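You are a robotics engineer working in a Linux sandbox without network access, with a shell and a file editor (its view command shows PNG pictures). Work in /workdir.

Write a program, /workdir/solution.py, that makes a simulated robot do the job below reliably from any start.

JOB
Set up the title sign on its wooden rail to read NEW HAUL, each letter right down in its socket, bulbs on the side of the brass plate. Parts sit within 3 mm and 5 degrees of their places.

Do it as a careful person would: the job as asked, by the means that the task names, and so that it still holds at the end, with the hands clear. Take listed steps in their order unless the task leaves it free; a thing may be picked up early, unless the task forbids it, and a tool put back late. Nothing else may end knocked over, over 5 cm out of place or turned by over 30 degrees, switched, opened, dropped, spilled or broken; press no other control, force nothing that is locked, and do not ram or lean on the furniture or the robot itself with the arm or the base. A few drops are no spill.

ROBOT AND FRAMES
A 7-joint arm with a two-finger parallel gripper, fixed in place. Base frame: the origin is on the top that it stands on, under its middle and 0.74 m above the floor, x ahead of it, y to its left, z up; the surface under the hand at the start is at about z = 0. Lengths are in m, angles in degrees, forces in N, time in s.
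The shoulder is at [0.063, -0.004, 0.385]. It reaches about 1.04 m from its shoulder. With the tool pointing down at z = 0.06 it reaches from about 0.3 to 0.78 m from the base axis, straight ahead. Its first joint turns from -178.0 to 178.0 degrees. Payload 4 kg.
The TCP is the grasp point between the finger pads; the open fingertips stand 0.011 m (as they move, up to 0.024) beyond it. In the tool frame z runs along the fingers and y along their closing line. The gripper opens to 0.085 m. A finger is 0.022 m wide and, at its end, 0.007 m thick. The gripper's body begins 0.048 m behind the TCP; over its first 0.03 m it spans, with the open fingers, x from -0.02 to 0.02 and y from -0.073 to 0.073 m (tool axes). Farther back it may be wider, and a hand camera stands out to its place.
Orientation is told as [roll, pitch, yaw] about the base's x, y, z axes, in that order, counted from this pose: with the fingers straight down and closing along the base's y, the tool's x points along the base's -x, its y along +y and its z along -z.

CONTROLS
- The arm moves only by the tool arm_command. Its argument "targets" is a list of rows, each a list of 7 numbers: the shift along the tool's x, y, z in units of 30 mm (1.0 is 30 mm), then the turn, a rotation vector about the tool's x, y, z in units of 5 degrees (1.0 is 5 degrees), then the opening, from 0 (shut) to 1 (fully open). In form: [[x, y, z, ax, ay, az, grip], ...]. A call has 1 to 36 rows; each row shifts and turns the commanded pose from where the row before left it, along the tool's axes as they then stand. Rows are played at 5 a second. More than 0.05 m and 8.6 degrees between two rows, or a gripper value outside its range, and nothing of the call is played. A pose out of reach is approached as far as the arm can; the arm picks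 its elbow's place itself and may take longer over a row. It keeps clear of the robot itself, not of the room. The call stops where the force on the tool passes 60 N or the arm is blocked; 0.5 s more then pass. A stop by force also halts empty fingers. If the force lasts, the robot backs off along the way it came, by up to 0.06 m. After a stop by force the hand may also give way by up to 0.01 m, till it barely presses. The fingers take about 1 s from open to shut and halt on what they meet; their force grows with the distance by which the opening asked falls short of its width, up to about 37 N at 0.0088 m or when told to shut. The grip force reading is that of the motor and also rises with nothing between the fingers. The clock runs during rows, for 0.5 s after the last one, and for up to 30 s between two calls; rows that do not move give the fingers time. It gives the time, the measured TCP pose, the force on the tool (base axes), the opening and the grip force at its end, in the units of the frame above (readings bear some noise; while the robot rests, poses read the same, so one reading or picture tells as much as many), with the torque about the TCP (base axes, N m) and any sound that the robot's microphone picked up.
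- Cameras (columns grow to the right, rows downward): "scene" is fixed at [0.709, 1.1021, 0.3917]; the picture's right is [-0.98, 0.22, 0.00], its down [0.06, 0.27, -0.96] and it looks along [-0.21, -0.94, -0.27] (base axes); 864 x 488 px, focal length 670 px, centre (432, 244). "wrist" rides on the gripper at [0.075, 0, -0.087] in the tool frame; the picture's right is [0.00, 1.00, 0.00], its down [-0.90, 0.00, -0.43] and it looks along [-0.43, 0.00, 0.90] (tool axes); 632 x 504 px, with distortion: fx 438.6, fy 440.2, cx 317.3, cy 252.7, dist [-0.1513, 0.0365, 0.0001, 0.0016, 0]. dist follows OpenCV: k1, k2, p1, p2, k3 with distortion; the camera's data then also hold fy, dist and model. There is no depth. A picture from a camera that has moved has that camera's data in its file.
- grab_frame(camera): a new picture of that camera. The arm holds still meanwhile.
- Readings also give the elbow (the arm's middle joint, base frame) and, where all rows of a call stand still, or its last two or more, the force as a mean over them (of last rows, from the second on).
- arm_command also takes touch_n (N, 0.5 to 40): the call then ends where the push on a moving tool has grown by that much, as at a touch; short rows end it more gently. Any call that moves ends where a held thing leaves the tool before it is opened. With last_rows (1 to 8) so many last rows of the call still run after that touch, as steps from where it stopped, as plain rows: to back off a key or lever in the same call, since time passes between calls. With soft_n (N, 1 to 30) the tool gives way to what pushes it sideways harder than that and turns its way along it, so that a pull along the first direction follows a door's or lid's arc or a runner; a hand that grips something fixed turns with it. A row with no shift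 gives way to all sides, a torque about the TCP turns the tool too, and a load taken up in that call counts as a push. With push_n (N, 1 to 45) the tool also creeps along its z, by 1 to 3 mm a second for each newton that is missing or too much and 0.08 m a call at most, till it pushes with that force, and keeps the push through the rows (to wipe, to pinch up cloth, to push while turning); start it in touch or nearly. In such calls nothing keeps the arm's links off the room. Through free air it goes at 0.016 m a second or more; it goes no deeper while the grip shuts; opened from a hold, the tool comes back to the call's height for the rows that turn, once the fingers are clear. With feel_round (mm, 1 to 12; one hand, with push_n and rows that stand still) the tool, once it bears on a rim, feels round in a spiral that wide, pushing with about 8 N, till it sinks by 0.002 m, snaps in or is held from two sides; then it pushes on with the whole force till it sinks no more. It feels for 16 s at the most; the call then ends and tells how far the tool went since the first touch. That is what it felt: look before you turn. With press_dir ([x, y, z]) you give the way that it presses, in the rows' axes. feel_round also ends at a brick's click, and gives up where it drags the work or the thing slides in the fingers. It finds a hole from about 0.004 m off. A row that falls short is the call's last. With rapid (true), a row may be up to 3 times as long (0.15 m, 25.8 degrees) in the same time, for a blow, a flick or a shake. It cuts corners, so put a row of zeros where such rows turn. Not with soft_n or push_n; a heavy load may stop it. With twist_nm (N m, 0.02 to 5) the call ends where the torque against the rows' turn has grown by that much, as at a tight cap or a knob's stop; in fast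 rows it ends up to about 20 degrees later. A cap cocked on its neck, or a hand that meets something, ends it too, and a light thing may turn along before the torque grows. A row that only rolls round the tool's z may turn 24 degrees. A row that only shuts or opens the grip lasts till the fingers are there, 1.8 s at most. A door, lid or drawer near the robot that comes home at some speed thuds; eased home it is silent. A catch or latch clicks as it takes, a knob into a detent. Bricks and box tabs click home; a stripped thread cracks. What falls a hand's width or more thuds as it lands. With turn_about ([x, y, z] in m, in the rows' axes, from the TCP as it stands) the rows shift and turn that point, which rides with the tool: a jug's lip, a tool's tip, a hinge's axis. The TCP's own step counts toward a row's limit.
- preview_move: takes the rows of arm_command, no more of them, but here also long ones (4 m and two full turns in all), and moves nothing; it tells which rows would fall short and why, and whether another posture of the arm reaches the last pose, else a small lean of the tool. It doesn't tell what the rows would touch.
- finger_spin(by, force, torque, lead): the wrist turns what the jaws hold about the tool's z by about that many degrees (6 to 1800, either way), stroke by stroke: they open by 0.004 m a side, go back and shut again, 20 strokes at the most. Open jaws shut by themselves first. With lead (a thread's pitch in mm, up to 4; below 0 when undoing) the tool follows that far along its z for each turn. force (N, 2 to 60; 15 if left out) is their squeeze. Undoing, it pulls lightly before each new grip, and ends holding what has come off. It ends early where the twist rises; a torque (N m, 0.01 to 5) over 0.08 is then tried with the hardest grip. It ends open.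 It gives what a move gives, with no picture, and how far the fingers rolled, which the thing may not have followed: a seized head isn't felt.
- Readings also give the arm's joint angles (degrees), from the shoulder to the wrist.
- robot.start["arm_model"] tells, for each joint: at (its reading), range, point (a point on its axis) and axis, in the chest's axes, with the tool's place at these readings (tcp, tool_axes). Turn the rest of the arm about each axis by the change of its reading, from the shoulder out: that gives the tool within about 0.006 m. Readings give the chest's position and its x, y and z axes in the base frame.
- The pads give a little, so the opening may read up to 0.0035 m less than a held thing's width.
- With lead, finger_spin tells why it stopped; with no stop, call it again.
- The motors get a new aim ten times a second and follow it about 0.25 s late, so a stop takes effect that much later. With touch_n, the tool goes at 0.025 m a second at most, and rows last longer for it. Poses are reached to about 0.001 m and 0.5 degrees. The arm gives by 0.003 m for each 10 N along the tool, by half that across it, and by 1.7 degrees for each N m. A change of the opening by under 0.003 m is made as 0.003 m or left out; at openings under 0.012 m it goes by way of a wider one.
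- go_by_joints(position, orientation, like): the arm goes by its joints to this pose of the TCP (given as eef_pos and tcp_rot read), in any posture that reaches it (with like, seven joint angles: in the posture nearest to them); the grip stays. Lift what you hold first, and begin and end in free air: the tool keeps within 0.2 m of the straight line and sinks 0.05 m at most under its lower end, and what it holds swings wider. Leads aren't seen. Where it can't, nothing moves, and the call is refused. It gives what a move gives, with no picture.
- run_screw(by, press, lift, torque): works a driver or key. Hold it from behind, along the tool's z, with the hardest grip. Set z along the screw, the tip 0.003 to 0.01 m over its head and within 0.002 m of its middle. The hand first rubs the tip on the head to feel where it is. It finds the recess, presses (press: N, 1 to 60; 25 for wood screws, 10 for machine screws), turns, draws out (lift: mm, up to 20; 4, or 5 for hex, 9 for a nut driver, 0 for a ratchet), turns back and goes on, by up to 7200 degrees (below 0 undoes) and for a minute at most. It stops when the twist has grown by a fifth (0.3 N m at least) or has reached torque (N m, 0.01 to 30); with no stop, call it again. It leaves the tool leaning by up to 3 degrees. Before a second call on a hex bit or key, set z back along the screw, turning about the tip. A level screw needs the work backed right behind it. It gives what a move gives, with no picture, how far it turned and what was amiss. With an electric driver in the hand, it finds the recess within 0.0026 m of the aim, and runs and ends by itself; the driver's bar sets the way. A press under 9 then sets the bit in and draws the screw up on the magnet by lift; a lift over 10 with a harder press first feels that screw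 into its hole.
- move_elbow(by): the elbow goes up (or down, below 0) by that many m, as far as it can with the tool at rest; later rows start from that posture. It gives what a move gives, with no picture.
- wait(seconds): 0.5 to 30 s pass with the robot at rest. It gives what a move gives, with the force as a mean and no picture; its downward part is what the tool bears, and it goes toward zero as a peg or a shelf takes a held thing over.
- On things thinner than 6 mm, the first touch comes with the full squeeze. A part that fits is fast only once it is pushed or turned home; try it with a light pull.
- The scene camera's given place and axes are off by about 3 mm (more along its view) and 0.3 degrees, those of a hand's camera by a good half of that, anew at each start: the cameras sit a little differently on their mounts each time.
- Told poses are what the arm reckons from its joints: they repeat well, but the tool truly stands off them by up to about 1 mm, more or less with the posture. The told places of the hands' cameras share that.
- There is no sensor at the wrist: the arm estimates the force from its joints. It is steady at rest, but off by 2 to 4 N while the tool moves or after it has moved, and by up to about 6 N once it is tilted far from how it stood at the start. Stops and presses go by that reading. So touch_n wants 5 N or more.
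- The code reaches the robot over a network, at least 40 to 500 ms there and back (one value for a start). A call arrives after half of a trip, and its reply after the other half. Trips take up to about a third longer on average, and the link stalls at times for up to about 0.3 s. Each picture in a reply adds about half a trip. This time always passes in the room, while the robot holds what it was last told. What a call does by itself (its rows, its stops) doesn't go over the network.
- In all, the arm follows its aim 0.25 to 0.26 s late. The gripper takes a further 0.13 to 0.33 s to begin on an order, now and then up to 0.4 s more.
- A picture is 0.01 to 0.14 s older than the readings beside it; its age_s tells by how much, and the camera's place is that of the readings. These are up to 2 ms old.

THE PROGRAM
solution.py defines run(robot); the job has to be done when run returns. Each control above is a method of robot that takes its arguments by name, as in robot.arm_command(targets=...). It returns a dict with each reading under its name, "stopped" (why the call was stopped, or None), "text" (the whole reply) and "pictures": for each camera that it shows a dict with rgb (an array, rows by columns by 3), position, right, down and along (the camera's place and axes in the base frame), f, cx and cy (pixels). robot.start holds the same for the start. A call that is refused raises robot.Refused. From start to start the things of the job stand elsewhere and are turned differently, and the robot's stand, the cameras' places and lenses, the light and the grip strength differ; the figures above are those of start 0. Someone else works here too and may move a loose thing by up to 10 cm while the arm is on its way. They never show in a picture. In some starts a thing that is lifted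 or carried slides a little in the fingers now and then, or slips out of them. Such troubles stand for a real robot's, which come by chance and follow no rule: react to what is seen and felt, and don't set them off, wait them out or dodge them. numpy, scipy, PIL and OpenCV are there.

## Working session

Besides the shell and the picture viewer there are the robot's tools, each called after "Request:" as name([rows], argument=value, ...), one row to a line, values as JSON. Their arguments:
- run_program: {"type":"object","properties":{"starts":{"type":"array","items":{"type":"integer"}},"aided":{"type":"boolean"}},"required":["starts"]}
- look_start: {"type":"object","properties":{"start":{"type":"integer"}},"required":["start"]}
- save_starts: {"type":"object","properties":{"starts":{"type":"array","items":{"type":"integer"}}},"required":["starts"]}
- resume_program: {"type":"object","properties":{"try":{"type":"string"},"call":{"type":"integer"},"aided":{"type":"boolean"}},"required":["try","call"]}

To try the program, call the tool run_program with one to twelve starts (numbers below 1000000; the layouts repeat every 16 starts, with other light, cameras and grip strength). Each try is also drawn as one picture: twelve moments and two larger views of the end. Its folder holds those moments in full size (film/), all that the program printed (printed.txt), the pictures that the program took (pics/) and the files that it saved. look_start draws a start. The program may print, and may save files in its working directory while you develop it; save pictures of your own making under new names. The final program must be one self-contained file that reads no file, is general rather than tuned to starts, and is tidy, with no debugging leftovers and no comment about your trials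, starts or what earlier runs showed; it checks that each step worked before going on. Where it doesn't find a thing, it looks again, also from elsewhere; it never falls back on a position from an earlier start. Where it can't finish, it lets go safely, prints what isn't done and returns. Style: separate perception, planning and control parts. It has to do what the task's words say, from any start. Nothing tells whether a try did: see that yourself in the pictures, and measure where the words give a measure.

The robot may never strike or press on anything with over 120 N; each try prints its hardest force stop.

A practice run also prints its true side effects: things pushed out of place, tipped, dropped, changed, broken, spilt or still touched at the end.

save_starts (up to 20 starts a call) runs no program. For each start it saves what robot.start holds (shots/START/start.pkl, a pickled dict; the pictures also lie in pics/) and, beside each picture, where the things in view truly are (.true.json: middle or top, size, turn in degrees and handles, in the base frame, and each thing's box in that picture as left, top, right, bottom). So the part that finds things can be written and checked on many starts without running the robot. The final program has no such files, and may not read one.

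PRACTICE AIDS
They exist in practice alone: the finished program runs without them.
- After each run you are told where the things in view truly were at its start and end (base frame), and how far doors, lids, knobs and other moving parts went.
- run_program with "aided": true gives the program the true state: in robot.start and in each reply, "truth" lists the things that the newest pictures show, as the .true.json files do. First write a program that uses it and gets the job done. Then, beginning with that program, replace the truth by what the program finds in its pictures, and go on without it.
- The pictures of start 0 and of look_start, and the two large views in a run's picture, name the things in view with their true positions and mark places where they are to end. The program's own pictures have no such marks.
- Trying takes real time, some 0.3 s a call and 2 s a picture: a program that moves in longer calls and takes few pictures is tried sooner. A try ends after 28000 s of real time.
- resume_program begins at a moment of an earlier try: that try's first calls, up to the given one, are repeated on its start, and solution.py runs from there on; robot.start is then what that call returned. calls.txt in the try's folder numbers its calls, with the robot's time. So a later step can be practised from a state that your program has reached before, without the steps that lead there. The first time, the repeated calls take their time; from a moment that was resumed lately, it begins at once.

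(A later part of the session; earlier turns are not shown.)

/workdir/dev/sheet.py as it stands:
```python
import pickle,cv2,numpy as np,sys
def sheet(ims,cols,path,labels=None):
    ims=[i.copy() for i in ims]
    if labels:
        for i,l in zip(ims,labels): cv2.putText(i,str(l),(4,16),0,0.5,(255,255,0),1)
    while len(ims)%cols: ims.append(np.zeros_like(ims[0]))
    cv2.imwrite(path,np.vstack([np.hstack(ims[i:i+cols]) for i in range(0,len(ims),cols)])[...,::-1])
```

```bash
cd /workdir && cat src/e_planning.py
```

```text
# ======================================================================================
# Planning: what the arm can reach and where the hand has room
# ======================================================================================

DOWN = turn(x=180)
SHOULDER = np.array([0.06, 0.0, 0.385])
UPPER_ARM, FOREARM, WRIST_TO_TCP = 0.4208, 0.3143, 0.3095
LEAST_SPAN, MOST_SPAN = 0.275, 0.718
SAFE_HEIGHT = 0.38


def excess(value, free, worst):
    """0 up to free, rising to 1 at worst."""
    return np.square(np.maximum((value - free) / (worst - free), 0))


def arm_shape(tools):
    """Wrist and elbow, counted from the shoulder, for tool poses with the elbow up."""
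    wrist = tools[..., :3, 3] - WRIST_TO_TCP * tools[..., :3, 2] - SHOULDER
    span, along = np.linalg.norm(wrist, axis=-1, keepdims=True), unit(wrist)
    out = (UPPER_ARM ** 2 - FOREARM ** 2 + span ** 2) / (2 * span)
    up = np.sqrt(np.maximum(UPPER_ARM ** 2 - out ** 2, 0))
    return wrist, out * along + up * unit((0, 0, 1) - along * along[..., 2:])


def strain(tools):
    """How awkward tool poses are for the arm; infinite where it can't take them."""
    wrist, elbow = arm_shape(tools)
    span, forearm, fingers = np.linalg.norm(wrist, axis=-1), unit(wrist - elbow), tools[..., :3, 2]
    aside = unit(np.cross((0, 0, 1), wrist))
    bend = np.degrees(np.arccos((forearm * fingers).sum(-1).clip(-1, 1)))
    twist = np.degrees(np.abs(np.arctan2((fingers * aside).sum(-1), (fingers * np.cross(aside, forearm)).sum(-1))))
    cost = (excess(span, 0.69, MOST_SPAN) + excess(span, 0.33, LEAST_SPAN) + excess(bend, 98, 113)
            + excess(bend, 30, 12) + excess(twist, 40, 80))
    possible = (span > LEAST_SPAN) & (span < MOST_SPAN) & (bend < 113) & (twist < 100) & (fingers[..., 2] < -0.45)
    return np.where(possible, cost, np.inf)


def within_reach(tool):
    """The pose, drawn in or pushed out as far as the arm's span requires."""
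    wrist = arm_shape(tool)[0]
    least, most = np.sqrt(np.maximum(np.square([LEAST_SPAN + MM, MOST_SPAN - MM]) - wrist[2] ** 2, 0))
    radius = np.hypot(*wrist[:2])
    return shift(*unit(wrist[:2]) * (np.clip(radius, least, most) - radius)) @ tool


def crowding(bench, points, without=None):
    """How near points of the hand come to other things; infinite where they would touch."""
    gaps, room = bench.gaps(points, without).min(1), bench.clutter.room(points).min()
    if points[:, 2].min() < 1.5 * MM or np.any(gaps < 0.5 * MM) or room < -10 * MM:
        return np.inf
    return excess(gaps, 8 * MM, 0).sum() + excess(room, 18 * MM, 0)


def cheapest(floors, surcharge):
    """The index and the sum with the least floors[index] + surcharge(index); surcharges are 0 or more."""
    best = None, np.inf
    for index in np.argsort(floors):
        if floors[index] >= best[1]:
            break
        best = min(best, (index, floors[index] + surcharge(index)), key=lambda entry: entry[1])
    return best


# ======================================================================================
# Planning: ways through the air and places to look from
# ======================================================================================

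def to_polar(tool):
    """Azimuth, radius, height, the hand's spin and its lean, as the arm's joints see them."""
    reach, fingers = tool[:3, 3] - SHOULDER, tool[:3, 2]
    azimuth = heading(reach)
    lean = unit(np.cross((0, 0, -1), fingers)) * np.degrees(np.arccos(np.clip(-fingers[2], -1, 1)))
    spin = heading((turn(*-lean) @ tool)[:3, 0]) - azimuth
    return np.array([azimuth, np.hypot(*reach[:2]), tool[2, 3], wrap(spin), *carry(turn(z=-azimuth), lean)[:2]])


def from_polar(azimuth, radius, height, spin, *lean):
    return shift(*SHOULDER[:2]) @ turn(z=azimuth) @ shift(radius, 0, height) @ turn(*lean) @ turn(z=spin) @ DOWN


def exposure(bench, route):
    """How long a route keeps a load over things that it would hit if it fell; the clutter counts most."""
    below = np.array([pose[:3, 3] for pose in route])[:, None] * (1, 1, 0) + np.r_[circle(15 * MM), circle(45 * MM)]
    risk = 4 * excess(bench.clutter.room(below + (0, 0, 0.05)).clip(0, None), 30 * MM, 0)
    risk += 0.4 * (bench.gaps(below) < 10 * MM).sum(0)
    rows = [max(np.divide(apart(a, b), (30 * MM, 6))) + apart(a, b)[0] / 0.1 for a, b in zip(route, route[1:])]
    return (risk.mean(1)[1:] + 0.1) @ rows


def plan_route(bench, start, wrist_angle, goal, shape, loaded):
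    """Poses from above the start to above the goal, as low as a shape in the tool frame clears everything.

    With a load, the route bends round the clutter.
    """
    def poses_of(steps):
        return [within_reach(from_polar(*step)) for step in steps]

    first, last = to_polar(start), to_polar(goal)
    first[3] = wrist_angle + wrap(first[3] - wrist_angle)
    steps = np.linspace(first, last, 3 + int(np.max(np.abs(last - first) / (3, 0.03, 0.03, 6, 6, 6))))
    if loaded and len(steps) > 6:
        swell = np.sin(np.linspace(0, np.pi, len(steps)))[:, None]
        bends = [(azimuth, radius, 0, 0, 0, 0) for azimuth in range(-18, 19, 6) for radius in np.linspace(-0.1, 0.1, 5)]
        steps = min((steps + swell * bend for bend in bends), key=lambda bent: exposure(bench, poses_of(bent)))
    for level in np.arange(0.1, SAFE_HEIGHT + MM, 0.02):
        steps[:, 2] = np.maximum(steps[:, 2], level)
        route = poses_of(steps)
        points = np.concatenate([carry(pose, shape) for pose in route])
        points = points[points[:, 2] < SAFE_HEIGHT - 0.05]
        if not len(points) or min(bench.room(points).min(), points[:, 2].min()) > 25 * MM:
            break
    return route


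def viewpoint(point, bearing, distance, slant):
    """The tool pose from which the hand's camera faces a point."""
    axes = turn(z=bearing) @ turn(y=slant - Hand.CAMERA_SLANT) @ DOWN
    eye = point + carry(turn(z=bearing) @ turn(y=slant), (0, 0, distance))
    return within_reach(shift(*eye - carry(axes, Hand.CAMERA)) @ axes)


def survey_poses(centre, wrist_angle):
    """Three high viewpoints round a point, the nearest for the wrist first."""
    bearings = heading(centre - SHOULDER) + np.array([125, 0, -125]) * np.copysign(1, wrist_angle)
    return [viewpoint(np.r_[centre[:2], 0.035], bearing, 0.5, 22) for bearing in bearings]


def close_poses(bench, point, bearings, shape, slant=35):
    """Near viewpoints at the given bearings; steeper or farther off where there is no room."""
    poses = []
    for bearing in bearings:
        choices = [viewpoint(point, bearing, distance, slant * part) for distance in (0.32, 0.38, 0.45) for part in (1, 0.7, 0.4)]
        poses += [pose for pose in choices if strain(pose) < 2 and bench.clutter.room(carry(pose, shape)).min() > 25 * MM][:1]
    return poses


# ======================================================================================
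# Planning: grasps and where to take a letter
# ======================================================================================

@dataclass
class Grasp:
    """Tool poses in the letter's frame: as the jaws begin to shut, and once they have squared the letter."""
    approach: np.ndarray
    hold: np.ndarray
    width: float
    opening: float
    cost: float


@lru_cache(maxsize=None)
def grasps_of(letter):
    """Pinches by the two faces and, for a letter that has fallen, by the foot or by top and bottom."""
    grasps = []

    def add(anchor, tilt, spins, backs, width, gaps, cost, rolls=(0,)):
        for spin, back, gap, roll in itertools.product(spins, backs, gaps, rolls):
            hold = shift(*anchor) @ tilt @ DOWN @ turn(z=spin) @ shift(z=-back * MM)
            extra = 0.005 * (back - backs[0]) ** 2 + 0.1 * abs(roll)
            grasps.append(Grasp(hold @ turn(x=roll), hold, width, width + gap * MM, cost + extra))

    for (rank, (x, z)), pitch in itertools.product(enumerate(letter.grips), np.r_[-30:30:5, 30:330:15]):
        add((x, 0, z), turn(y=pitch), (0, 180), (0, 7, 14), letter.THICKNESS, (22, 13), 0.1 * rank,
            (0, -5, 5, -10, 10, -14, 14) if abs(pitch) <= 30 else (0,))
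    for tilt in range(-180, 180, 9):
        add((0, 0, 12 * MM), turn(x=tilt), (-90, 90), (15, 17, 19), letter.FOOT_LENGTH, (20, 13, 8), 0.5)
    for x, pitch in itertools.product((-12 * MM, 12 * MM), range(45, 316, 15)):
        add((x, 0, 12 * MM), turn(y=pitch), (0, 180), (11, 16, 21), letter.FOOT_WIDTH, (18, 10), 0.6)
    for tilt in range(0, 360, 15):
        add((letter.grips[0][0], 0, 36 * MM), turn(z=tilt) @ turn(x=90), (0, 180), (7, 11), letter.HEIGHT, (11,), 1.5)
    return grasps


@lru_cache(maxsize=None)
def hand_shape(opening):
    return Hand(min(opening, Hand.FULL_OPENING)).surface


def release_opening(width):
    return min(width + 12 * MM, Hand.FULL_OPENING)


def parking_poses(bench, letter, near, attitudes):
    """Poses for a letter on open table within easy reach, not far from a point."""
    spots = np.array([from_polar(azimuth, radius, 5 * MM, 0)[:3, 3]
                      for azimuth in range(-120, 121, 3) for radius in np.arange(0.39, 0.64, 0.025)])
    rims = spots[:, None] + np.r_[circle(25 * MM), circle(50 * MM)]
    cost = excess(bench.room(rims, letter).min(1), 35 * MM, 15 * MM) + np.linalg.norm(spots - near, axis=1)
    chosen = []
    for spot in spots[np.argsort(cost)][np.sort(cost) < 3]:
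        if len(chosen) < 6 and all(np.linalg.norm(spot - other) > 0.08 for other in chosen):
            chosen.append(spot)
    return [resting(letter, spot, turn(z=yaw) @ attitude) for spot in chosen for yaw in range(0, 360, 30) for attitude in attitudes]


def raisable(bench, letter, poses):
    """Those poses of a lying letter from which the hand can well stand it up."""
    grasps = [grasp for grasp in grasps_of(letter) if abs(grasp.hold[2, 2] + np.cos(np.pi / 4)) < 0.05
              and carry(grasp.hold, hand_shape(grasp.width))[:, 2].min() > 1.5 * MM]
    holds = np.array([grasp.hold for grasp in grasps])

    def cost(pose):
        strains = strain(pose @ holds)
        return cheapest(np.where(strains < 0.4, strains, np.inf), lambda index: crowding(
            bench, carry(pose @ holds[index], hand_shape(grasps[index].opening)), letter))[1]

    return [pose for pose in poses if cost(pose) < 0.4]


def goal_sets(bench, letter, near):
    """Where to take a letter, in order of progress: its socket, upright on the table, or lying in the open."""
    yield [bench.seat(letter)]
    yield parking_poses(bench, letter, near, FACES_DOWN[:1])
    yield raisable(bench, letter, parking_poses(bench, letter, near, FACES_DOWN[1:5]))


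def putting_strain(goals, holds, seating):
    """The strain of each hold at each goal. A socket wants a steep hand with its camera over the free sockets."""
    cost = strain(np.array(goals)[None] @ holds[:, None]) + 0.4 * excess(holds[:, None, 2, 2], -1, -0.955).clip(0, 1)
    if seating:
        pitch = np.degrees(np.arccos(np.clip(-holds[:, 2, 2], -1, 1)))
        cost += np.where(pitch < 36, excess(pitch, 0, 24) + 2.5 * (holds[:, 0, 0] < 0), np.inf)[:, None]
    return cost


def best_goal(bench, letter, goals, strains, hold, width):
    shape = hand_shape(release_opening(width))
    return cheapest(strains, lambda index: crowding(bench, carry(goals[index] @ hold, shape), letter))


@dataclass
class Transfer:
    grasp: Grasp = None
    goal: np.ndarray = None
    cost: float = np.inf
    seating: bool = False


def best_transfer(bench, letter, goals, seating, shunned):
    """The cheapest grasp that fits both where the letter is and at one of the goals."""
    pose, grasps = bench.poses[letter], grasps_of(letter)
    picks = pose @ np.array([grasp.approach for grasp in grasps])
    picking = strain(picks) + [grasp.cost for grasp in grasps]
    for tool in shunned:
        picking += 1.5 * np.exp(-(np.square(picks - tool)[:, :3] / (0.3, 0.3, 0.3, 2e-4)).sum((1, 2)))
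    usable = np.flatnonzero(np.isfinite(picking))
    if not len(usable) or not goals:
        return Transfer()
    putting = putting_strain(goals, np.array([grasps[index].hold for index in usable]), seating)
    chosen = {}

    def surcharge(row):
        grasp, tool = grasps[usable[row]], picks[usable[row]]
        cost = crowding(bench, carry(tool, hand_shape(grasp.opening)))
        if cost == np.inf or carry(tool, hand_shape(grasp.width))[:, 2].min() < 1.5 * MM:
            return np.inf
        chosen[row], at_goal = best_goal(bench, letter, goals, putting[row], grasp.hold, grasp.width)
        return cost + at_goal - putting[row].min()

    row, cost = cheapest(picking[usable] + putting.min(1), surcharge)
    return Transfer() if row is None else Transfer(grasps[usable[row]], goals[chosen[row]], cost, seating)


def is_tight(bench, letter, grasp):
    """Whether the hand would all but touch something as it takes a letter."""
    return crowding(bench, carry(bench.poses[letter] @ grasp.approach, hand_shape(grasp.opening))) > 0.5


def plan_transfer(bench, letter, shunned):
    """Straight to the socket, or by way of the open table where no good grasp fits at both ends."""
    detour = 1.5
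    sets = goal_sets(bench, letter, bench.poses[letter][:3, 3])
    seats = next(sets)
    direct = best_transfer(bench, letter, seats, True, shunned)
    if direct.cost < detour + 1:
        return direct
    parking = best_transfer(bench, letter, next(sets), False, shunned)
    if not is_upright(bench.poses[letter]) and (parking.grasp is None or is_tight(bench, letter, parking.grasp)):
        laying = best_transfer(bench, letter, next(sets), False, shunned)
        if laying.cost < min(direct.cost, parking.cost):
            return laying
    if parking.grasp is None or direct.grasp is None:
        return parking if parking.grasp else direct
    later = replace(bench, poses={**bench.poses, letter: parking.goal})
    onward = best_transfer(later, letter, seats, True, ())
    return direct if direct.cost < parking.cost + detour + onward.cost else parking


def plan_put(bench, letter, tool, hold, width, seating):
    """Where a letter can go as it is held. Gives the goal and whether that is the socket, or None."""
    for rank, goals in enumerate(goal_sets(bench, letter, tool[:3, 3])):
        if goals and (rank or seating):
            index, _ = best_goal(bench, letter, goals, putting_strain(goals, hold[None], not rank)[0], hold, width)
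            if index is not None:
                return goals[index], not rank
    return None


def plan_drag(bench, letter):
    """How to draw a fallen letter into the open with the shut fingertips on its foot.

    Gives the tool's pose in the letter's frame and the shift along the table, or None.
    """
    pose, foot = bench.poses[letter], letter.foot
    face, centre = np.argmax(foot.normals @ pose[2, :3]), foot.corners.mean(0)
    spot = carry(pose, centre + foot.normals[face] * (foot.levels[face] - foot.normals[face] @ centre))
    outline = carry(pose, letter.corners) + (0, 0, 8 * MM)
    about = np.r_[outline[::3], spot + circle(30 * MM), spot + circle(55 * MM)]
    moves = np.concatenate([np.zeros((1, 3))] + [circle(length, 15) for length in np.arange(0.02, 0.13, 0.02)])
    cramp = (excess(bench.room(about + moves[:, None], letter).clip(0, None), 35 * MM, 0).mean(1)
             + 0.2 * excess(np.abs(np.linalg.norm((spot + moves)[:, :2], axis=1) - 0.52), 0.15, 0.3))
    ways = np.linspace(0, 1, 9)[:, None, None] * moves
    least = bench.room(outline + ways[:, :, None], letter).min(2)
    grazing = excess(least.min(0), min(least[0, 0], 5 * MM), min(least[0, 0], 0) - 4 * MM)
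    merit = np.where((grazing < 1) & (cramp < cramp[0] - 0.02), cramp + 0.2 * grazing + 0.5 * np.linalg.norm(moves, axis=1), np.inf)
    presses = np.array([shift(*spot) @ lean @ turn(z=spin) @ DOWN @ shift(z=-Hand(0).tip) for spin in range(0, 360, 30)
                        for lean in [np.eye(4)] + [turn(*axis) for size in (12, 25, 40) for axis in circle(size, 60)]])
    for index in np.argsort(merit)[:min(8, np.isfinite(merit).sum())]:
        floors = strain(presses) + strain(shift(*moves[index]) @ presses) + 4 * (1 + presses[:, 2, 2])
        best, cost = cheapest(floors, lambda each: crowding(
            bench, (carry(presses[each], hand_shape(0)) + ways[::2, index, None]).reshape(-1, 3), letter))
        if cost < 3:
            return inverse(pose) @ presses[best], moves[index]
    return None


class Entry:
    """A way into a socket that forgives a millimetre or two, as letter poses counted from the seat.

    The letter is tilted so that one corner of its foot goes in first, well inside the walls. That
    corner is slid into the socket's corner, and the letter is set upright there.
    """
    ROLL, PITCH, DEPTH = 10.0, 5.0, 3.2 * MM

    def __init__(self, end, side, inset, overshoot):
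        signs = np.array([end, side])
        corner = signs * (Letter.FOOT_LENGTH, Letter.FOOT_WIDTH) / 2
        walls = np.array([RAIL.SOCKET_LENGTH, RAIL.SOCKET_WIDTH]) / 2
        angles = np.array([self.PITCH, self.ROLL])

        def corner_at(gap, depth, tilt):
            gaps = gap + self.DEPTH * np.tan(np.radians(angles * tilt))
            return (shift(*signs * (walls - gaps), RAIL.SOCKET_DEPTH - depth) @ turn(x=-side * self.ROLL * tilt)
                    @ turn(y=end * self.PITCH * tilt) @ shift(*-corner))

        self.high, self.low, self.inside = (corner_at(inset, depth, 1) for depth in (-80 * MM, -10 * MM, self.DEPTH))
        self.righting = [corner_at(-overshoot, self.DEPTH, tilt) for tilt in (1, 1, 0.75, 0.5, 0.25, 0)]
        self.centred = shift(z=RAIL.SOCKET_DEPTH - self.DEPTH - MM)


def plan_entry(bench, letter, hold, attempt):
    """The entry by the corner that suits the arm best; each new attempt allows for more error."""
    entries = [Entry(end, side, (2 + 0.7 * attempt) * MM, (0.6 + 0.7 * attempt) * MM) for end in (1, -1) for side in (-1, 1)]
    tools = np.array([bench.seat(letter) @ entry.inside @ hold for entry in entries])
    floors = np.minimum(strain(tools), 9) + (0, 0.1, 0.6, 0.7)
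    shape = hand_shape(letter.THICKNESS)
    return entries[cheapest(floors, lambda index: min(crowding(bench, carry(tools[index], shape), letter), 20))[0]]
```

```bash
cd /workdir && cat src/f_control.py src/g_job.py; cat dev/hook.py dev/drop.py
```

```text
# ======================================================================================
# Control
# ======================================================================================

ROW_UNITS = np.array([0.03, 0.03, 0.03, 5, 5, 5])
BRISK, STEADY, SLOW, GENTLE = (45 * MM, 8.0), (30 * MM, 6.0), (8 * MM, 3.0), (2 * MM, 1.5)


class Trouble(Exception):
    """A step didn't go as planned, so what is known of the table may no longer hold."""


def tool_pose(reading):
    pose = shift(*reading["eef_pos"])
    pose[:3, :3] = Rotation.from_euler("xyz", reading["tcp_rot"], degrees=True).as_matrix() @ np.diag([-1.0, 1.0, -1.0])
    return pose


def in_steps(start, poses, pace):
    """The poses, with more between them so that no step exceeds the pace (m and degrees a row)."""
    steps = []
    for pose in poses:
        whole = offset(start, pose)
        count = max(1, int(np.ceil(max(np.divide(apart(start, pose), pace)))))
        steps += [nudge(start, whole * (number + 1) / count) for number in range(count)]
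        start = pose
    return steps


class Arm:
    """The robot's controls in terms of tool poses. A move that fails raises Trouble.

    Rows count from the commanded pose, which isn't told; aim is the running estimate of it.
    """

    def __init__(self, robot):
        self.robot, self.reading = robot, robot.start
        self.aim, self.grip, self.held_width = self.tool, min(1.0, self.opening / Hand.FULL_OPENING), None

    @property
    def tool(self):
        return tool_pose(self.reading)

    @property
    def opening(self):
        return self.reading["gripper_width"]

    @property
    def wrist_angle(self):
        return self.reading["joint angles"][-1]

    @property
    def holding(self):
        return self.held_width is not None

    def _call(self, control, **arguments):
        try:
            self.reading = control(**arguments)
        except self.robot.Refused as refusal:
            raise Trouble(f"a move was refused ({refusal})") from None
        if self.reading["stopped"]:
            self.aim = self.tool
        if self.holding and self.opening < self.held_width - 6 * MM:
            self.release()
            raise Trouble("it slipped out of the fingers")

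    def follow(self, poses, pace, touch=None):
        """Moves through the poses. With touch (N), a push that large ends the move; tells whether one did."""
        poses = in_steps(self.aim, poses, pace)
        options = {"touch_n": touch} if touch else {}
        for first in range(0, len(poses), 32):
            steps = [self.aim] + in_steps(self.aim, poses[first:first + 32], BRISK)[:36]
            rows = [[*map(float, offset(a, b) / ROW_UNITS), self.grip] for a, b in zip(steps, steps[1:])]
            self._call(self.robot.arm_command, targets=rows, **options)
            if self.reading["stopped"]:
                if touch:
                    return True
                raise Trouble(self.reading["stopped"])
            if not self.is_at(steps[-1], 25 * MM, 8):
                self.aim = self.tool
                raise Trouble("the arm fell short of a pose")
            self.aim = nudge(steps[-1], offset(steps[-1], self.tool) / 2)
        return False

    def is_at(self, pose, distance, angle):
        return max(np.divide(apart(self.tool, pose), (distance, angle))) <= 1

    def move(self, pose, pace=STEADY):
        """Moves straight to a pose through free air, and makes up for what the arm falls short by."""
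        for _ in range(3):
            self.follow([pose], pace)
            if self.is_at(pose, 1.5 * MM, 0.8):
                return

    def rise(self, height, pace=STEADY):
        self.follow([within_reach(shift(z=height) @ self.tool)], pace)

    def travel(self, route, goal):
        """Goes up to a route, along it and down to the goal."""
        pace = STEADY if self.holding else BRISK
        if route[0][2, 3] > self.tool[2, 3] + 5 * MM:
            self.follow(route[:1], pace)
        sag = (arm_shape(self.tool)[1] + SHOULDER - self.reading["elbow"])[2]
        if sag > 0.06:
            self._call(self.robot.move_elbow, by=float(sag))
            self.aim = self.tool
        self.follow(route, pace)
        if not self.is_at(goal, 1.5 * MM, 0.8):
            self.move(goal, pace)

    def open(self, width):
        self.grip, self.held_width = float(min(1.0, width / Hand.FULL_OPENING)), None
        self._wait_for_fingers()

    def release(self):
        self.open(release_opening(self.held_width))

    def shut(self, width):
        """Shuts the jaws on a thing of the given width."""
        before, self.grip = self.opening, 0.0
        self._wait_for_fingers()
        if abs(self.opening - width + MM) > 4 * MM:
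            found = self.opening
            self.open(before)
            raise Trouble(f"the jaws shut to {found / MM:.0f} mm, not to {width / MM:.0f} mm")
        self.held_width = width

    def _wait_for_fingers(self):
        self._call(self.robot.arm_command, targets=[[0, 0, 0, 0, 0, 0, self.grip]] * 3)

    def look(self):
        self._call(self.robot.wait, seconds=0.5)
        return View(self.robot.grab_frame(camera="wrist")["pictures"]["wrist"], self.tool, self.opening)

    def look_from_afar(self):
        return View(self.robot.grab_frame(camera="scene")["pictures"]["scene"])


# ======================================================================================
# The job
# ======================================================================================

@dataclass
class Load:
    """The letter in the fingers; hold is the tool's pose in the letter's frame."""
    letter: Letter
    hold: np.ndarray
    seating: bool
    measured: bool = False
    seen: bool = False
    entries: int = 0


class Job:
    ROUNDS, TRIES, ENTRIES, DRAGS = 3, 10, 4, 5

    def __init__(self, robot):
        self.arm = Arm(robot)
        self.overview = [View(robot.start["pictures"]["scene"]),
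                         View(robot.start["pictures"]["wrist"], self.arm.tool, self.arm.opening)]
        self.bench = Bench(Clutter(self.arm.tool[:3, 3]))
        self.stale, self.unsure, self._load = True, set(), None
        self.shunned, self.alarms, self.drags = [], [], dict.fromkeys(WORD, 0)

    @property
    def load(self):
        return self._load if self.arm.holding else None

    # ---- moving and looking ----

    def shape(self):
        """Points on the hand and on what it holds, in the tool frame."""
        points = hand_shape(round(self.arm.opening, 3))
        return np.r_[points, carry(inverse(self.load.hold), self.load.letter.corners)] if self.load else points

    def go(self, goal):
        goal = within_reach(goal)
        route = plan_route(self.bench, self.arm.tool, self.arm.wrist_angle, goal, self.shape(), self.arm.holding)
        self.arm.travel(route, goal)

    def look(self):
        """Takes a picture, measures in it what the fingers hold, and learns from it where the table is bare."""
        view, load = self.arm.look(), self.load
        if load:
            sighting = find_held(load.letter, view, view.tool @ inverse(load.hold), load.measured)
            load.seen = sighting.good
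            if load.seen:
                load.hold, load.measured = inverse(sighting.pose) @ view.tool, True
            view.hide(carry(view.tool @ inverse(load.hold), load.letter.pieces))
        self.bench.clutter.carve(view)
        return view

    def look_from(self, poses):
        views = []
        for pose in poses:
            self.go(pose)
            views.append(self.look())
        return views

    def look_round(self, point, bearings=(125, 0, -125)):
        bearings = heading(point - SHOULDER) + np.array(bearings) * np.copysign(1, self.arm.wrist_angle)
        return self.look_from(close_poses(self.bench, point, bearings, self.shape()))

    # ---- finding the rail and the letters ----

    def likely_centres(self):
        """Points to survey the table round, the likeliest first."""
        poses = list(self.bench.poses.values())
        if not poses:
            poses = [pose for pose in [find_rail(self.overview, self.arm.tool[:3, 3])] if pose is not None]
        if not poses:
            sightings = (find_standing(letter, self.overview[:1]) for letter in WORD)
            poses = [sighting.pose for sighting in sightings if sighting]
        if poses:
            yield np.median([pose[:3, 3] for pose in poses], axis=0)
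        for azimuth in heading(self.arm.tool[:3, 3]) + np.array([0, -40, 40, -80, 80]):
            yield carry(turn(z=np.clip(azimuth, -110, 110)), (0.55, 0, 0))

    def survey(self):
        """Finds the rail, the letters and the clutter anew."""
        letters = [letter for letter in WORD if not self.load or letter is not self.load.letter]
        for centre in self.likely_centres():
            views = self.look_from(survey_poses(centre, self.arm.wrist_angle))
            standing = {letter: find_standing(letter, views) for letter in letters}
            screens = [(letter, sighting.pose) for letter, sighting in standing.items() if sighting]
            rail = find_rail(views, centre, screens, self.bench.poses.get(RAIL))
            if rail is not None:
                break
        else:
            raise Trouble("the rail is not to be seen")
        seated = list(filter(self.bench.is_seated, letters))
        self.overview, self.bench, self.stale = views, Bench(Clutter(rail[:3, 3])), False
        for view in views:
            self.bench.clutter.carve(view)
        self.bench.note(RAIL, grounded(rail))
        for letter, sighting in standing.items():
            if sighting and RAIL.hull[0].distance(carry(inverse(rail), sighting.pose[:3, 3])) > 5 * MM:
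                self.record(letter, sighting, rail)
            elif letter in seated:
                self.bench.note(letter, self.bench.seat(letter))

    def record(self, letter, sighting, rail):
        """Notes where a letter is, and whether its front was told from its back beyond doubt."""
        distance, angle = apart(rail @ letter.seat, sighting.pose)
        self.bench.note(letter, self.bench.seat(letter) if distance < 4.5 * MM and angle < 4 else grounded(sighting.pose))
        (self.unsure.discard if sighting.lead > 6 else self.unsure.add)(letter)

    def search(self, letter):
        """Looks closely for a letter: where it was seen, wherever its colour shows, and all round the rail."""
        rail = self.bench.poses[RAIL]
        points = [carry(self.bench.poses[letter], letter.MIDDLE)] if letter in self.bench.poses else []
        points += colour_spots(letter, self.overview + [self.arm.look_from_afar()], [0.015, 0.045])[:3]
        points += [carry(rail, (x, y, 0.02)) for y in (-0.2, 0.15) for x in (-0.3, 0, 0.3)]
        for point in points:
            views, screens = self.look_round(point), self.bench.parts(letter)
            sighting = find_anyhow(letter, self.bench.seat(letter), views, screens) if len(views) > 1 else None
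            if sighting:
                rail, _ = refit_rail(rail, views, self.bench.parts(RAIL), 2)
                self.record(letter, sighting, rail)
                self.unsure.discard(letter)
                return
        raise Trouble("it is not to be seen")

    def inspect(self):
        """Looks at the sign from the front, and notes each letter that doesn't sit as it should."""
        rail = self.bench.poses[RAIL]
        front = heading(-rail[:3, 1])
        views = self.look_from([pose for x, aside in ((-0.11, 15), (0, 0), (0.11, -15))
                                for pose in close_poses(self.bench, carry(rail, (x, 0, 0.05)), [front + aside], self.shape(), 50)])
        rail, support = refit_rail(rail, views, self.bench.parts(RAIL), 6)
        if support < 0.5:
            raise Trouble("the rail is no longer where it was")
        self.bench.note_rail(rail)
        for letter in filter(self.bench.is_seated, WORD):
            sighting = find_at_socket(letter, rail @ letter.seat, views, self.bench.parts(letter))
            self.unsure.add(letter)
            if sighting:
                self.record(letter, sighting, rail)

    def check_surroundings(self, view, point, radius):
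        """Raises Trouble if something new shows near a point, unless two surveys have left it unexplained."""
        alarms = sum(np.linalg.norm(point - other) < 0.03 for other in self.alarms)
        if alarms < 2 and self.bench.clutter.strangers(view, self.bench.parts(), point, radius):
            self.alarms.append(point)
            raise Trouble("something nearby has moved")

    # ---- handling a letter ----

    def take(self, letter):
        """Picks a letter up; one that has fallen into a tight place is first drawn out of it."""
        transfer, pose = plan_transfer(self.bench, letter, self.shunned), self.bench.poses[letter]
        tight = transfer.grasp is None or is_tight(self.bench, letter, transfer.grasp)
        drag = plan_drag(self.bench, letter) if tight and not is_upright(pose) and self.drags[letter] < self.DRAGS else None
        if drag:
            self.drag(letter, *drag)
        elif transfer.grasp:
            self.pick(letter, transfer.grasp, transfer.seating)
        else:
            raise Trouble("the hand has no room to take it")

    def close_in(self, letter, approach, opening):
        """Brings the hand over a pose given in a letter's frame, looking twice on the way. Gives that pose."""
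        self.go(shift(z=0.1) @ self.bench.poses[letter] @ approach)
        self.arm.open(opening)
        for height in (0.05, 0.045):
            view = self.look()
            sighting = track_letter(letter, self.bench.poses[letter], view, self.bench.parts(letter))
            if not sighting.good:
                raise Trouble("it is not where it was")
            self.bench.note(letter, grounded(sighting.pose))
            self.check_surroundings(view, sighting.pose[:3, 3], 0.13)
            self.arm.move(shift(z=height) @ self.bench.poses[letter] @ approach)
        return self.bench.poses[letter] @ approach

    def drag(self, letter, press, move):
        self.drags[letter] += 1
        target = self.close_in(letter, press, 0)
        if self.arm.follow([shift(z=10 * MM) @ target], SLOW, touch=9):
            raise Trouble("the fingers met something on their way down")
        if not self.arm.follow([shift(z=-12 * MM) @ target], GENTLE, touch=6):
            raise Trouble("the fingertips found no hold on it")
        pressed = shift(z=-2.5 * MM) @ self.arm.tool
        self.unsure.add(letter)
        self.arm.follow([pressed, shift(*move) @ pressed], SLOW)
        self.bench.note(letter, shift(*move) @ self.bench.poses[letter])
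        self.arm.rise(0.06, SLOW)

    def pick(self, letter, grasp, seating):
        self.shunned.append(self.bench.poses[letter] @ grasp.approach)
        if self.arm.follow([self.close_in(letter, grasp.approach, grasp.opening)], SLOW, touch=9):
            raise Trouble("the fingers met something on their way down")
        self.arm.shut(grasp.width)
        hold = inverse(self.bench.poses.pop(letter)) @ self.arm.tool @ inverse(grasp.approach) @ grasp.hold
        self._load = Load(letter, hold, seating)
        self.arm.rise(0.04, SLOW)
        self.look()
        self.shunned.pop()

    def put(self):
        """Takes the held letter to its socket, or else sets it down on the open table."""
        load = self.load
        seating = load.seating and load.entries < self.ENTRIES
        plan = plan_put(self.bench, load.letter, self.arm.tool, load.hold, self.arm.held_width, seating)
        if plan is None:
            raise Trouble("there is no room to set it down")
        goal, seating = plan
        if seating:
            self.insert()
        else:
            self.park(goal)

    def park(self, goal):
        load, planned = self.load, self.load.hold
        self.go(shift(z=0.06) @ goal @ planned)
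        self.check_surroundings(self.look(), goal[:3, 3], 0.08)
        if apart(planned, load.hold)[1] > 10:
            return
        self.arm.move(shift(z=0.03) @ goal @ load.hold, SLOW)
        self.arm.follow([shift(z=-6 * MM) @ goal @ load.hold], GENTLE, touch=6)
        self.let_go(goal)

    def let_go(self, pose):
        self.bench.note(self.load.letter, pose)
        self.arm.release()
        self.arm.rise(0.06, SLOW)

    def aim(self):
        """Measures the rail and the held letter in one picture. Gives the seat as that picture has it."""
        view = self.look()
        rail, support = refit_rail(self.bench.poses[RAIL], [view], self.bench.parts(RAIL), 6)
        if support < 0.5:
            raise Trouble("the rail is no longer where it was")
        self.bench.note_rail(rail)
        return rail @ self.load.letter.seat

    def insert(self):
        """One attempt at the socket. The letter stays in the fingers unless it went in."""
        load, planned, arm = self.load, self.load.hold, self.arm
        entry = plan_entry(self.bench, load.letter, planned, load.entries)
        self.go(self.bench.seat(load.letter) @ entry.high @ planned)
        for _ in range(2):
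            seat = self.aim()
            load.seating = load.seen
            if not load.seen or apart(planned, load.hold)[1] > 10:
                return
            arm.move(seat @ entry.low @ load.hold, SLOW)
        load.entries += 1
        if not arm.follow([seat @ entry.inside @ load.hold], GENTLE, touch=9):
            arm.follow([seat @ pose @ load.hold for pose in (*entry.righting, entry.centred)], GENTLE)
            arm.follow([seat @ shift(z=-5 * MM) @ load.hold], GENTLE, touch=10)
            self.look()
        distance, angle = apart(seat, arm.tool @ inverse(load.hold))
        if distance < 6 * MM and angle < 5:
            self.let_go(self.bench.seat(load.letter))
        else:
            print(f"{load.letter.name}: it caught on the socket's rim")
            arm.rise(0.03, SLOW)

    # ---- the whole sign ----

    def is_set(self, letter):
        return self.bench.is_seated(letter) and letter not in self.unsure

    def set_letter(self, letter):
        troubled = False
        for _ in range(self.TRIES):
            try:
                if self.stale:
                    self.survey()
                if not self.load and (troubled or letter in self.unsure or letter not in self.bench.poses):
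                    self.search(letter)
                if not self.load and not self.is_set(letter):
                    self.take(letter)
                if self.load:
                    self.put()
                if self.is_set(letter):
                    return
                troubled = False
            except Trouble as trouble:
                print(f"{letter.name}: {trouble}")
                self.stale = troubled = True

    def missing(self):
        return [letter.name for letter in WORD if not self.is_set(letter)]

    def set_up_sign(self):
        for _ in range(self.ROUNDS):
            for letter in WORD:
                self.set_letter(letter)
            if RAIL not in self.bench.poses:
                return
            try:
                self.inspect()
            except Trouble as trouble:
                print(trouble)
                self.stale = True
            if not self.stale and not self.missing():
                return

    def withdraw(self):
        """Sets down what is still held, on the open table if that can be done, and takes the hand clear."""
        with suppress(Trouble):
            if self.load:
                self.load.seating = False
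                self.put()
        with suppress(Trouble):
            if self.load:
                self.arm.follow([shift(z=-self.arm.tool[2, 3]) @ self.arm.tool], SLOW, touch=6)
                self.arm.release()
            self.arm.rise(max(0.02, 0.25 - self.arm.tool[2, 3]))


def run(robot):
    job = Job(robot)
    job.set_up_sign()
    job.withdraw()
    print("Not done: " + " ".join(job.missing()) if job.missing() else "The sign reads NEW HAUL.")


# ---- development hook: logs every call ----
import pickle, time, traceback, sys
class Spy:
    def __init__(self, robot):
        self.r = robot; self.start = robot.start; self.Refused = robot.Refused; self.log = [robot.start]
    def __getattr__(self, name):
        f = getattr(self.r, name)
        def call(**k):
            r = f(**k)
            fr = sys._getframe(1); names = []
            while fr:
                if fr.f_code.co_name in ('pick', 'park', 'insert', 'survey', 'search', 'inspect', 'aim', 'let_go', 'go', 'move', 'rise', 'open', 'shut'): names.append(fr.f_code.co_name)
                fr = fr.f_back
            r['tag'] = '/'.join(names[::-1]); r['call'] = name; r['args'] = k
            self.log.append(r); return r
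        return call
NOTES = []
def note(*a): NOTES.append(' '.join(str(x) for x in a))
def _wrap(name, show):
    f = globals()[name]
    def g(*a, **k):
        r = f(*a, **k)
        note('%3d' % (len(SPY.log) - 1), name, show(r, *a)); return r
    globals()[name] = g
_U = np.array([1e3, 1e3, 1e3, 1, 1, 1])
def _f(v): return '[' + ' '.join('%.1f' % x for x in v) + ']'
def _s(s): return 'None' if s is None else 'ov %.2f sup %.2f shown %.1f bulbs %.0f lead %.0f at %s' % (s.overlap, s.support, s.shown, s.bulbs, s.lead, _f(offset(np.eye(4), s.pose) * _U))
for _n in ('find_standing', 'find_fallen', 'find_at_socket'): _wrap(_n, lambda r, l, *a: l.name + ' ' + _s(r))
_wrap('track_letter', lambda r, l, p, *a: l.name + ' ' + _s(r) + ' moved ' + _f(offset(p, r.pose) * _U))
_wrap('find_held', lambda r, l, v, p, *a: l.name + ' ov %.2f sup %.2f' % (r.overlap, r.support) + ' moved ' + _f(offset(p, r.pose) * _U))
_wrap('refit_rail', lambda r, p, *a: 'sup %.2f moved ' % r[1] + _f(offset(p, r[0]) * _U))
_wrap('plan_transfer', lambda t, b, l, *a: l.name + (' NONE' if t.grasp is None else ' seat %s cost %.1f hold %s roll %.0f open %.0f' % (t.seating, t.cost, _f(offset(DOWN, t.grasp.hold) * _U), apart(t.grasp.hold, t.grasp.approach)[1], t.grasp.opening * 1e3)))
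_print = print
def print(*a):
    note('%3d' % (len(SPY.log) - 1), 'PRINT', *a); _print(len(SPY.log) - 1, *a)
_run = run
def run(robot):
    global SPY
    SPY = Spy(robot)
    try:
        _run(SPY)
    except Exception:
        _print(traceback.format_exc())
    _print('calls', len(SPY.log), 'clock', [r['clock'] for r in SPY.log if 'clock' in r][-1], 'cpu %.0f' % time.process_time())
    open('notes.txt', 'w').write('\n'.join(NOTES) + '\n')
    pickle.dump(SPY.log, open('log.pkl', 'wb'))

# ---- development hook: lets go of letters in mid-air ----
_travel = Arm.travel
DROPPED = set()
def travel(self, route, goal):
    fr = sys._getframe(2)
    if self.holding and fr.f_code.co_name == 'insert':
        letter = fr.f_locals['load'].letter
        rng = np.random.default_rng(int(abs(self.tool[0, 3]) * 1e6) + WORD.index(letter))
        if letter not in DROPPED and len(DROPPED) < 4 and rng.random() < 0.7:
            DROPPED.add(letter)
            n = rng.integers(1, len(route) + 1)
            self.follow(route[:1], STEADY); self.follow(route[:n], STEADY)
            tilt = turn(*circle(rng.uniform(8, 22))[rng.integers(12)])
            pose = shift(*self.tool[:3, 3]) @ tilt @ shift(*-self.tool[:3, 3]) @ self.tool
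            try: self.follow([within_reach(pose)], STEADY)
            except Trouble: pass
            if self.holding: self.release()
            raise Trouble('DROPPED')
    _travel(self, route, goal)
Arm.travel = travel
_wrap('plan_drag', lambda r, b, l: l.name + (' None' if r is None else ' move ' + _f(r[1] * 1e3)))
```

```bash
cd /workdir && ls runs | tail -12 && cat dev/story.py dev/show.py dev/lib.py && awk '$1>=660 && $1<=800' runs/014_start18/notes.txt | cut -c1-170 | head -90
```

```text
013_start11
013_start14
013_start20
013_start22
013_start24
013_start25
013_start29
013_start31
014_start16
014_start17
014_start18
014_start19
import sys,re
run=sys.argv[1]; a,b=(int(sys.argv[2]),int(sys.argv[3])) if len(sys.argv)>3 else (0,9999); out=[]
for line in open(f'runs/{run}/notes.txt'):
    w=line.split(); n=int(w[0])
    if not a<=n<=b: continue
    if w[1]=='plan_transfer':
        if w[3]=='NONE': out.append(f'\n{n} {w[2]} none')
        else: out.append(f'\n{n} {w[2]} {"seat" if w[4]=="True" else "park"} c{w[6]} o{w[-1]}')
    elif w[1]=='plan_drag': out.append('drag '+' '.join(w[3:6]))
    elif w[1]=='PRINT': out.append(f'!{n} '+' '.join(w[3:])[:22])
    elif w[1] in('track_letter','find_held'):
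        m=[float(x) for x in re.findall(r'moved \[(.*)\]',line)[0].split()]; d=sum(x*x for x in m[:3])**.5; r=sum(x*x for x in m[3:])**.5
        if float(w[4])<.75 or float(w[6])<.7 or d>4.5 or r>4: out.append(f'{w[1][:1] if w[1][0]=="t" else "h"}{n}({w[4]},{w[6]},{d:.0f}mm,{r:.0f}d)')
    elif w[1]=='find_fallen': out.append('F'+('-' if w[3]=='None' else f'({w[4]},{w[6]},z{w[-4]})'))
print(' '.join(out))
from lib import *
# show.py RUN call[k]... : crops of pictures; k adds kinds
L,V=load(sys.argv[1]); idx=[i for i,r in enumerate(L) if i and r.get('pictures') and 'wrist' in r['pictures']]
ims=[]
for c in sys.argv[2:]:
    v=V[idx.index(int(c.rstrip('k')))]; ims+=[u8(v)[70:470,156:556].copy()]+([PAL[v.kinds][70:470,156:556].copy()] if c.endswith('k') else [])
    cv2.putText(ims[-1],c,(5,25),0,.8,(255,255,255),2)
sheet(ims,4,'v/a.png')
import sys,pickle,json,glob,time,os
sys.path.insert(0,'dev')
from sheet import sheet
_src=''.join(open(f).read() for f in sorted(glob.glob('/workdir/src/*.py')))
open('/workdir/dev/_all.py','w').write(_src)
from _all import *
np.set_printoptions(precision=3,suppress=True,linewidth=200)
def tool_of(r):
    T=np.eye(4); T[:3,:3]=Rotation.from_euler('xyz',r['tcp_rot'],degrees=True).as_matrix()@np.diag([-1.,1,-1]); T[:3,3]=r['eef_pos']; return T
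def load(run,pick=lambda t:True):
    L=pickle.load(open(f'runs/{run}/log.pkl','rb')); out=[]; last=L[0]
    for r in L[1:]:
        if 'eef_pos' in r: last=r
        if r.get('pictures') and 'wrist' in r['pictures'] and pick(r.get('tag','')):
            v=View(r['pictures']['wrist'],tool_of(last),last['gripper_width']); v.tag=r.get('tag'); v.truth=r.get('truth'); v.reading=last; out.append(v)
    return L,out
PAL=np.array([(0,0,0),(200,200,200),(50,50,50),(90,50,40),(150,130,90),(255,0,0),(255,128,0),(255,255,0),(0,200,0),(0,200,200),(0,60,255),(160,0,255),(255,130,200)],np.uint8)
def u8(v,g=0.7): return (255*(v.image/255)**g).astype(np.uint8)
LET={l.colour:l for l in WORD}
def true_poses(truth):
    o={}
    for t in truth:
        n=t['name'].split()[0]
        if 'sign letter' in t['name']: o[n]=shift(t['centre'][0],t['centre'][1],t['centre'][2]-0.036)@turn(z=t['yaw'])
        if t['name']=='sign rail': o['rail']=shift(*t['centre'][:2])@turn(z=t['yaw'])
    return o
def draw(v,items,im=None,z=1):
    im=cv2.resize(u8(v),None,fx=z,fy=z,interpolation=cv2.INTER_CUBIC) if im is None else im
    for part,pose in items:
        e=part.edges; s=np.linspace(0,1,40 if part is not RAIL else 150)[:,None,None]; X=(e[:,0]+(e[:,1]-e[:,0])*s).reshape(-1,3)
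        X=X[in_sight(v,part,pose,X)]; uv=np.rint((v.project(carry(pose,X))+.5)*z-.5).astype(int)
        ok=(uv>=0).all(1)&(uv[:,0]<im.shape[1])&(uv[:,1]<im.shape[0]); im[uv[ok,1],uv[ok,0]]=(255,255,255)
        if part is not RAIL:
            for b in (v.project(carry(pose,part.bulbs[in_sight(v,part,pose,part.bulbs)]))+.5)*z-.5: cv2.circle(im,np.int32(b+.5),1,(255,0,255),-1)
    return im
663 find_held L ov 0.98 sup 0.97 moved [0.6 0.7 1.2 0.1 1.1 0.3]
663 refit_rail sup 0.85 moved [0.6 0.3 -0.9 0.0 0.0 0.0]
666 find_held L ov 0.98 sup 0.93 moved [0.1 -0.0 0.0 -0.0 -0.0 -0.0]
666 refit_rail sup 0.65 moved [-0.7 1.3 -1.4 -0.0 -0.1 -0.5]
672 find_held L ov 0.99 sup 0.84 moved [0.1 0.1 0.2 -0.0 -0.2 0.0]
685 refit_rail sup 0.94 moved [-2.1 -3.6 0.8 0.2 -0.1 0.5]
685 find_at_socket N ov 0.96 sup 0.89 shown 2.4 bulbs 19 lead 24 at [654.7 221.6 17.0 0.2 -0.7 -135.4]
685 find_at_socket E ov 0.98 sup 0.93 shown 2.7 bulbs 17 lead 23 at [617.1 183.5 16.2 0.5 -0.9 -135.1]
685 find_at_socket W ov 0.99 sup 0.98 shown 3.1 bulbs 21 lead 24 at [578.5 145.6 16.4 0.0 -0.1 -134.8]
685 find_at_socket H ov 0.98 sup 0.97 shown 2.8 bulbs 27 lead 29 at [517.2 86.5 16.8 0.1 -0.7 -135.7]
685 find_at_socket A ov 0.97 sup 0.93 shown 2.4 bulbs 24 lead 26 at [478.7 49.0 18.1 -0.0 -1.1 -136.5]
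685 find_at_socket U ov 0.97 sup 0.94 shown 2.4 bulbs 14 lead 16 at [439.5 10.7 16.9 -0.1 -1.0 -136.1]
685 find_at_socket L ov 0.94 sup 0.70 shown 1.3 bulbs 1 lead 24 at [399.6 -24.7 19.3 -1.8 -0.5 -134.1]
685 plan_transfer N seat True cost 0.0 hold [0.0 0.0 -55.0 0.0 0.0 0.0] roll 0 open 40
690 track_letter N ov 1.00 sup 0.99 shown 0.6 bulbs 0 lead 0 at [652.6 218.8 15.7 0.2 -0.7 -135.5] moved [3.4 0.5 -1.3 0.0 -0.0 -0.1]
693 track_letter N ov 1.00 sup 0.98 shown 0.6 bulbs 0 lead 0 at [652.8 219.4 15.7 0.3 -0.6 -135.2] moved [-0.5 -0.3 0.0 -0.1 0.0 0.3]
699 find_held N ov 0.90 sup 0.85 moved [-0.3 -0.7 1.0 0.4 -0.2 0.0]
704 find_held N ov 0.89 sup 0.86 moved [0.2 0.0 0.0 0.0 -0.1 0.0]
704 refit_rail sup 1.00 moved [2.2 3.1 -1.1 0.0 -0.0 -0.1]
707 find_held N ov 0.84 sup 0.67 moved [-0.1 0.3 0.1 0.0 0.0 0.0]
707 refit_rail sup 0.96 moved [-3.1 0.4 -1.0 0.1 -0.1 0.2]
713 find_held N ov 0.79 sup 0.54 moved [-0.1 -0.3 -0.3 0.0 0.2 -0.0]
715 plan_transfer E seat True cost 0.0 hold [0.0 0.0 -57.0 0.0 0.0 0.0] roll 0 open 40
720 track_letter E ov 1.00 sup 0.95 shown 0.6 bulbs 0 lead 0 at [613.4 181.5 16.3 0.5 -0.9 -135.4] moved [4.0 -1.2 0.1 -0.0 -0.0 -0.3]
723 track_letter E ov 1.00 sup 0.99 shown 0.6 bulbs 0 lead 0 at [613.4 181.6 16.6 0.5 -0.9 -135.6] moved [-0.1 0.0 0.3 -0.0 -0.0 -0.2]
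729 find_held E ov 0.96 sup 0.82 moved [0.0 -1.2 -0.8 -0.2 0.0 0.0]
734 find_held E ov 0.85 sup 0.90 moved [0.3 0.1 0.5 0.0 -0.3 -0.0]
734 refit_rail sup 0.98 moved [3.1 -0.4 -1.0 0.0 -0.0 0.0]
737 find_held E ov 0.83 sup 0.73 moved [0.6 -0.1 0.1 -0.0 -0.2 -0.0]
737 refit_rail sup 0.98 moved [-1.5 -0.1 -1.6 0.0 -0.0 0.0]
743 find_held E ov 0.87 sup 0.53 moved [-0.8 0.0 0.2 0.0 0.6 0.0]
745 plan_transfer W seat True cost 0.0 hold [0.0 0.0 -55.0 0.0 0.0 0.0] roll 0 open 40
750 track_letter W ov 1.00 sup 1.00 shown 0.6 bulbs 0 lead 0 at [574.7 144.0 16.5 -0.0 -0.2 -135.2] moved [3.8 -1.6 0.1 0.0 -0.1 -0.4]
753 track_letter W ov 1.00 sup 0.98 shown 0.7 bulbs 0 lead 0 at [574.6 144.5 16.7 -0.1 -0.1 -135.2] moved [-0.3 -0.4 0.2 -0.0 -0.0 -0.0]
759 find_held W ov 0.99 sup 0.93 moved [-0.3 -0.6 0.2 0.1 0.2 -0.0]
764 find_held W ov 0.97 sup 0.96 moved [-0.1 -0.3 0.0 -0.0 -0.0 -0.0]
764 refit_rail sup 0.82 moved [1.6 -0.6 -1.3 0.0 0.0 -0.0]
767 find_held W ov 0.97 sup 0.93 moved [0.3 0.0 -0.2 -0.0 0.0 0.0]
767 refit_rail sup 0.85 moved [-0.5 -0.2 -1.9 0.0 -0.0 -0.0]
773 find_held W ov 1.00 sup 0.86 moved [-0.1 0.0 0.1 0.0 0.1 0.0]
786 refit_rail sup 0.93 moved [-1.4 -1.3 0.1 0.1 0.1 0.2]
786 find_at_socket N ov 0.96 sup 0.89 shown 2.4 bulbs 19 lead 24 at [654.0 222.1 16.9 0.2 -0.7 -135.3]
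786 find_at_socket E ov 0.98 sup 0.92 shown 2.7 bulbs 17 lead 22 at [616.5 184.3 16.4 0.4 -0.7 -135.3]
786 find_at_socket W ov 0.99 sup 0.98 shown 3.1 bulbs 21 lead 24 at [577.9 146.1 16.4 0.1 -0.1 -134.8]
786 find_at_socket H ov 0.98 sup 0.96 shown 2.8 bulbs 27 lead 29 at [516.8 86.6 16.8 0.1 -0.7 -135.6]
786 find_at_socket A ov 0.97 sup 0.92 shown 2.3 bulbs 24 lead 26 at [478.5 48.8 17.6 -0.2 -1.0 -136.4]
786 find_at_socket U ov 0.97 sup 0.94 shown 2.4 bulbs 14 lead 16 at [439.5 10.4 16.6 -0.1 -0.7 -135.9]
786 find_at_socket L ov 0.99 sup 1.00 shown 1.2 bulbs 11 lead 35 at [401.9 -26.1 17.6 -0.1 -0.6 -135.3]
786 plan_transfer E seat True cost 0.0 hold [0.0 0.0 -57.0 0.0 0.0 0.0] roll 0 open 40
791 track_letter E ov 1.00 sup 0.96 shown 0.6 bulbs 0 lead 0 at [613.6 182.4 16.3 0.4 -0.6 -135.4] moved [3.4 -0.7 -0.1 -0.0 0.0 -0.1]
794 track_letter E ov 1.00 sup 0.99 shown 0.7 bulbs 0 lead 0 at [613.2 182.1 16.6 0.4 -0.6 -135.5] moved [0.5 -0.1 0.3 -0.0 -0.0 -0.1]
800 find_held E ov 0.96 sup 0.91 moved [-0.3 -0.9 -0.2 0.1 -0.1 0.1]
```

```bash
cd /workdir && awk '$1>=800 && $1<=900' runs/014_start18/notes.txt | cut -c1-150 | head -40; python dev/show.py 014_start18 805 808 814 814k 2>&1 | tail -3
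```

```text
800 find_held E ov 0.96 sup 0.91 moved [-0.3 -0.9 -0.2 0.1 -0.1 0.1]
805 find_held E ov 0.87 sup 0.90 moved [0.1 -0.0 0.2 -0.0 -0.2 0.0]
805 refit_rail sup 0.98 moved [1.9 1.9 -0.7 0.0 -0.0 -0.2]
808 find_held E ov 0.79 sup 0.74 moved [-0.0 0.0 -0.3 -0.0 0.1 -0.0]
808 refit_rail sup 0.98 moved [-0.2 0.0 -1.5 0.1 -0.1 0.1]
814 find_held E ov 0.90 sup 0.56 moved [-22.3 0.5 1.3 0.1 21.0 -0.2]
814 PRINT E: it caught on the socket's rim
820 find_held E ov 0.91 sup 0.80 moved [21.6 -0.6 6.4 -0.2 -21.6 0.1]
820 refit_rail sup 1.00 moved [-0.0 0.4 0.3 0.0 -0.0 0.1]
825 find_held E ov 0.87 sup 0.94 moved [-0.3 0.0 0.5 -0.0 0.4 -0.0]
825 refit_rail sup 0.99 moved [-0.0 -0.5 -0.7 0.0 -0.0 -0.2]
828 find_held E ov 0.82 sup 0.70 moved [0.0 -0.0 0.2 -0.0 0.0 0.0]
828 refit_rail sup 0.99 moved [-0.3 0.1 -1.3 0.1 -0.1 0.1]
834 find_held E ov 0.88 sup 0.95 moved [-43.4 -0.0 0.9 0.0 34.5 -0.0]
834 PRINT E: it caught on the socket's rim
842 find_held E ov 1.00 sup 0.92 moved [35.7 1.1 23.4 -0.2 -34.6 -0.0]
850 find_held E ov 0.85 sup 0.89 moved [0.7 -1.1 -0.1 0.1 0.1 0.1]
850 refit_rail sup 0.99 moved [0.4 -0.3 -1.0 0.0 -0.0 -0.1]
853 find_held E ov 0.83 sup 0.72 moved [0.3 -0.2 -0.0 -0.0 0.1 -0.0]
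853 refit_rail sup 0.98 moved [-1.3 -0.4 -1.6 0.1 -0.0 0.1]
859 find_held E ov 0.90 sup 0.56 moved [-18.9 0.5 -1.8 0.0 16.0 0.0]
859 PRINT E: it caught on the socket's rim
866 find_held E ov 0.90 sup 0.91 moved [17.8 -0.6 6.7 -0.0 -16.0 0.0]
866 refit_rail sup 1.00 moved [-0.0 0.7 0.1 0.0 -0.0 0.1]
871 find_held E ov 0.87 sup 0.92 moved [-0.0 0.3 0.5 0.0 0.0 -0.0]
871 refit_rail sup 0.99 moved [1.0 -0.2 -0.8 0.0 -0.0 -0.1]
874 find_held E ov 0.82 sup 0.71 moved [-0.3 0.1 -0.1 -0.0 0.2 0.0]
874 refit_rail sup 0.97 moved [0.0 0.1 -1.2 0.1 -0.1 0.1]
880 find_held E ov 0.87 sup 0.79 moved [-42.5 0.5 -5.6 0.0 28.8 -0.1]
880 PRINT E: it caught on the socket's rim
888 find_held E ov 0.62 sup 1.00 moved [-18.2 0.0 4.3 0.0 16.9 -0.0]
888 PRINT E: something nearby has moved
892 find_held E ov 0.66 sup 0.86 moved [-0.8 0.1 0.0 0.0 0.1 -0.0]
895 find_held E ov 0.60 sup 1.00 moved [0.1 -0.7 0.7 -0.0 -0.3 0.0]
898 find_held E ov 0.67 sup 0.98 moved [0.6 -0.1 0.4 0.0 0.4 -0.0]
898 find_standing N None
898 find_standing W ov 0.75 sup 0.57 shown 1.4 bulbs 6 lead 9 at [584.0 143.4 0.4 0.1 -0.0 -134.1]
898 find_standing H None
898 find_standing A None
898 find_standing U None
```

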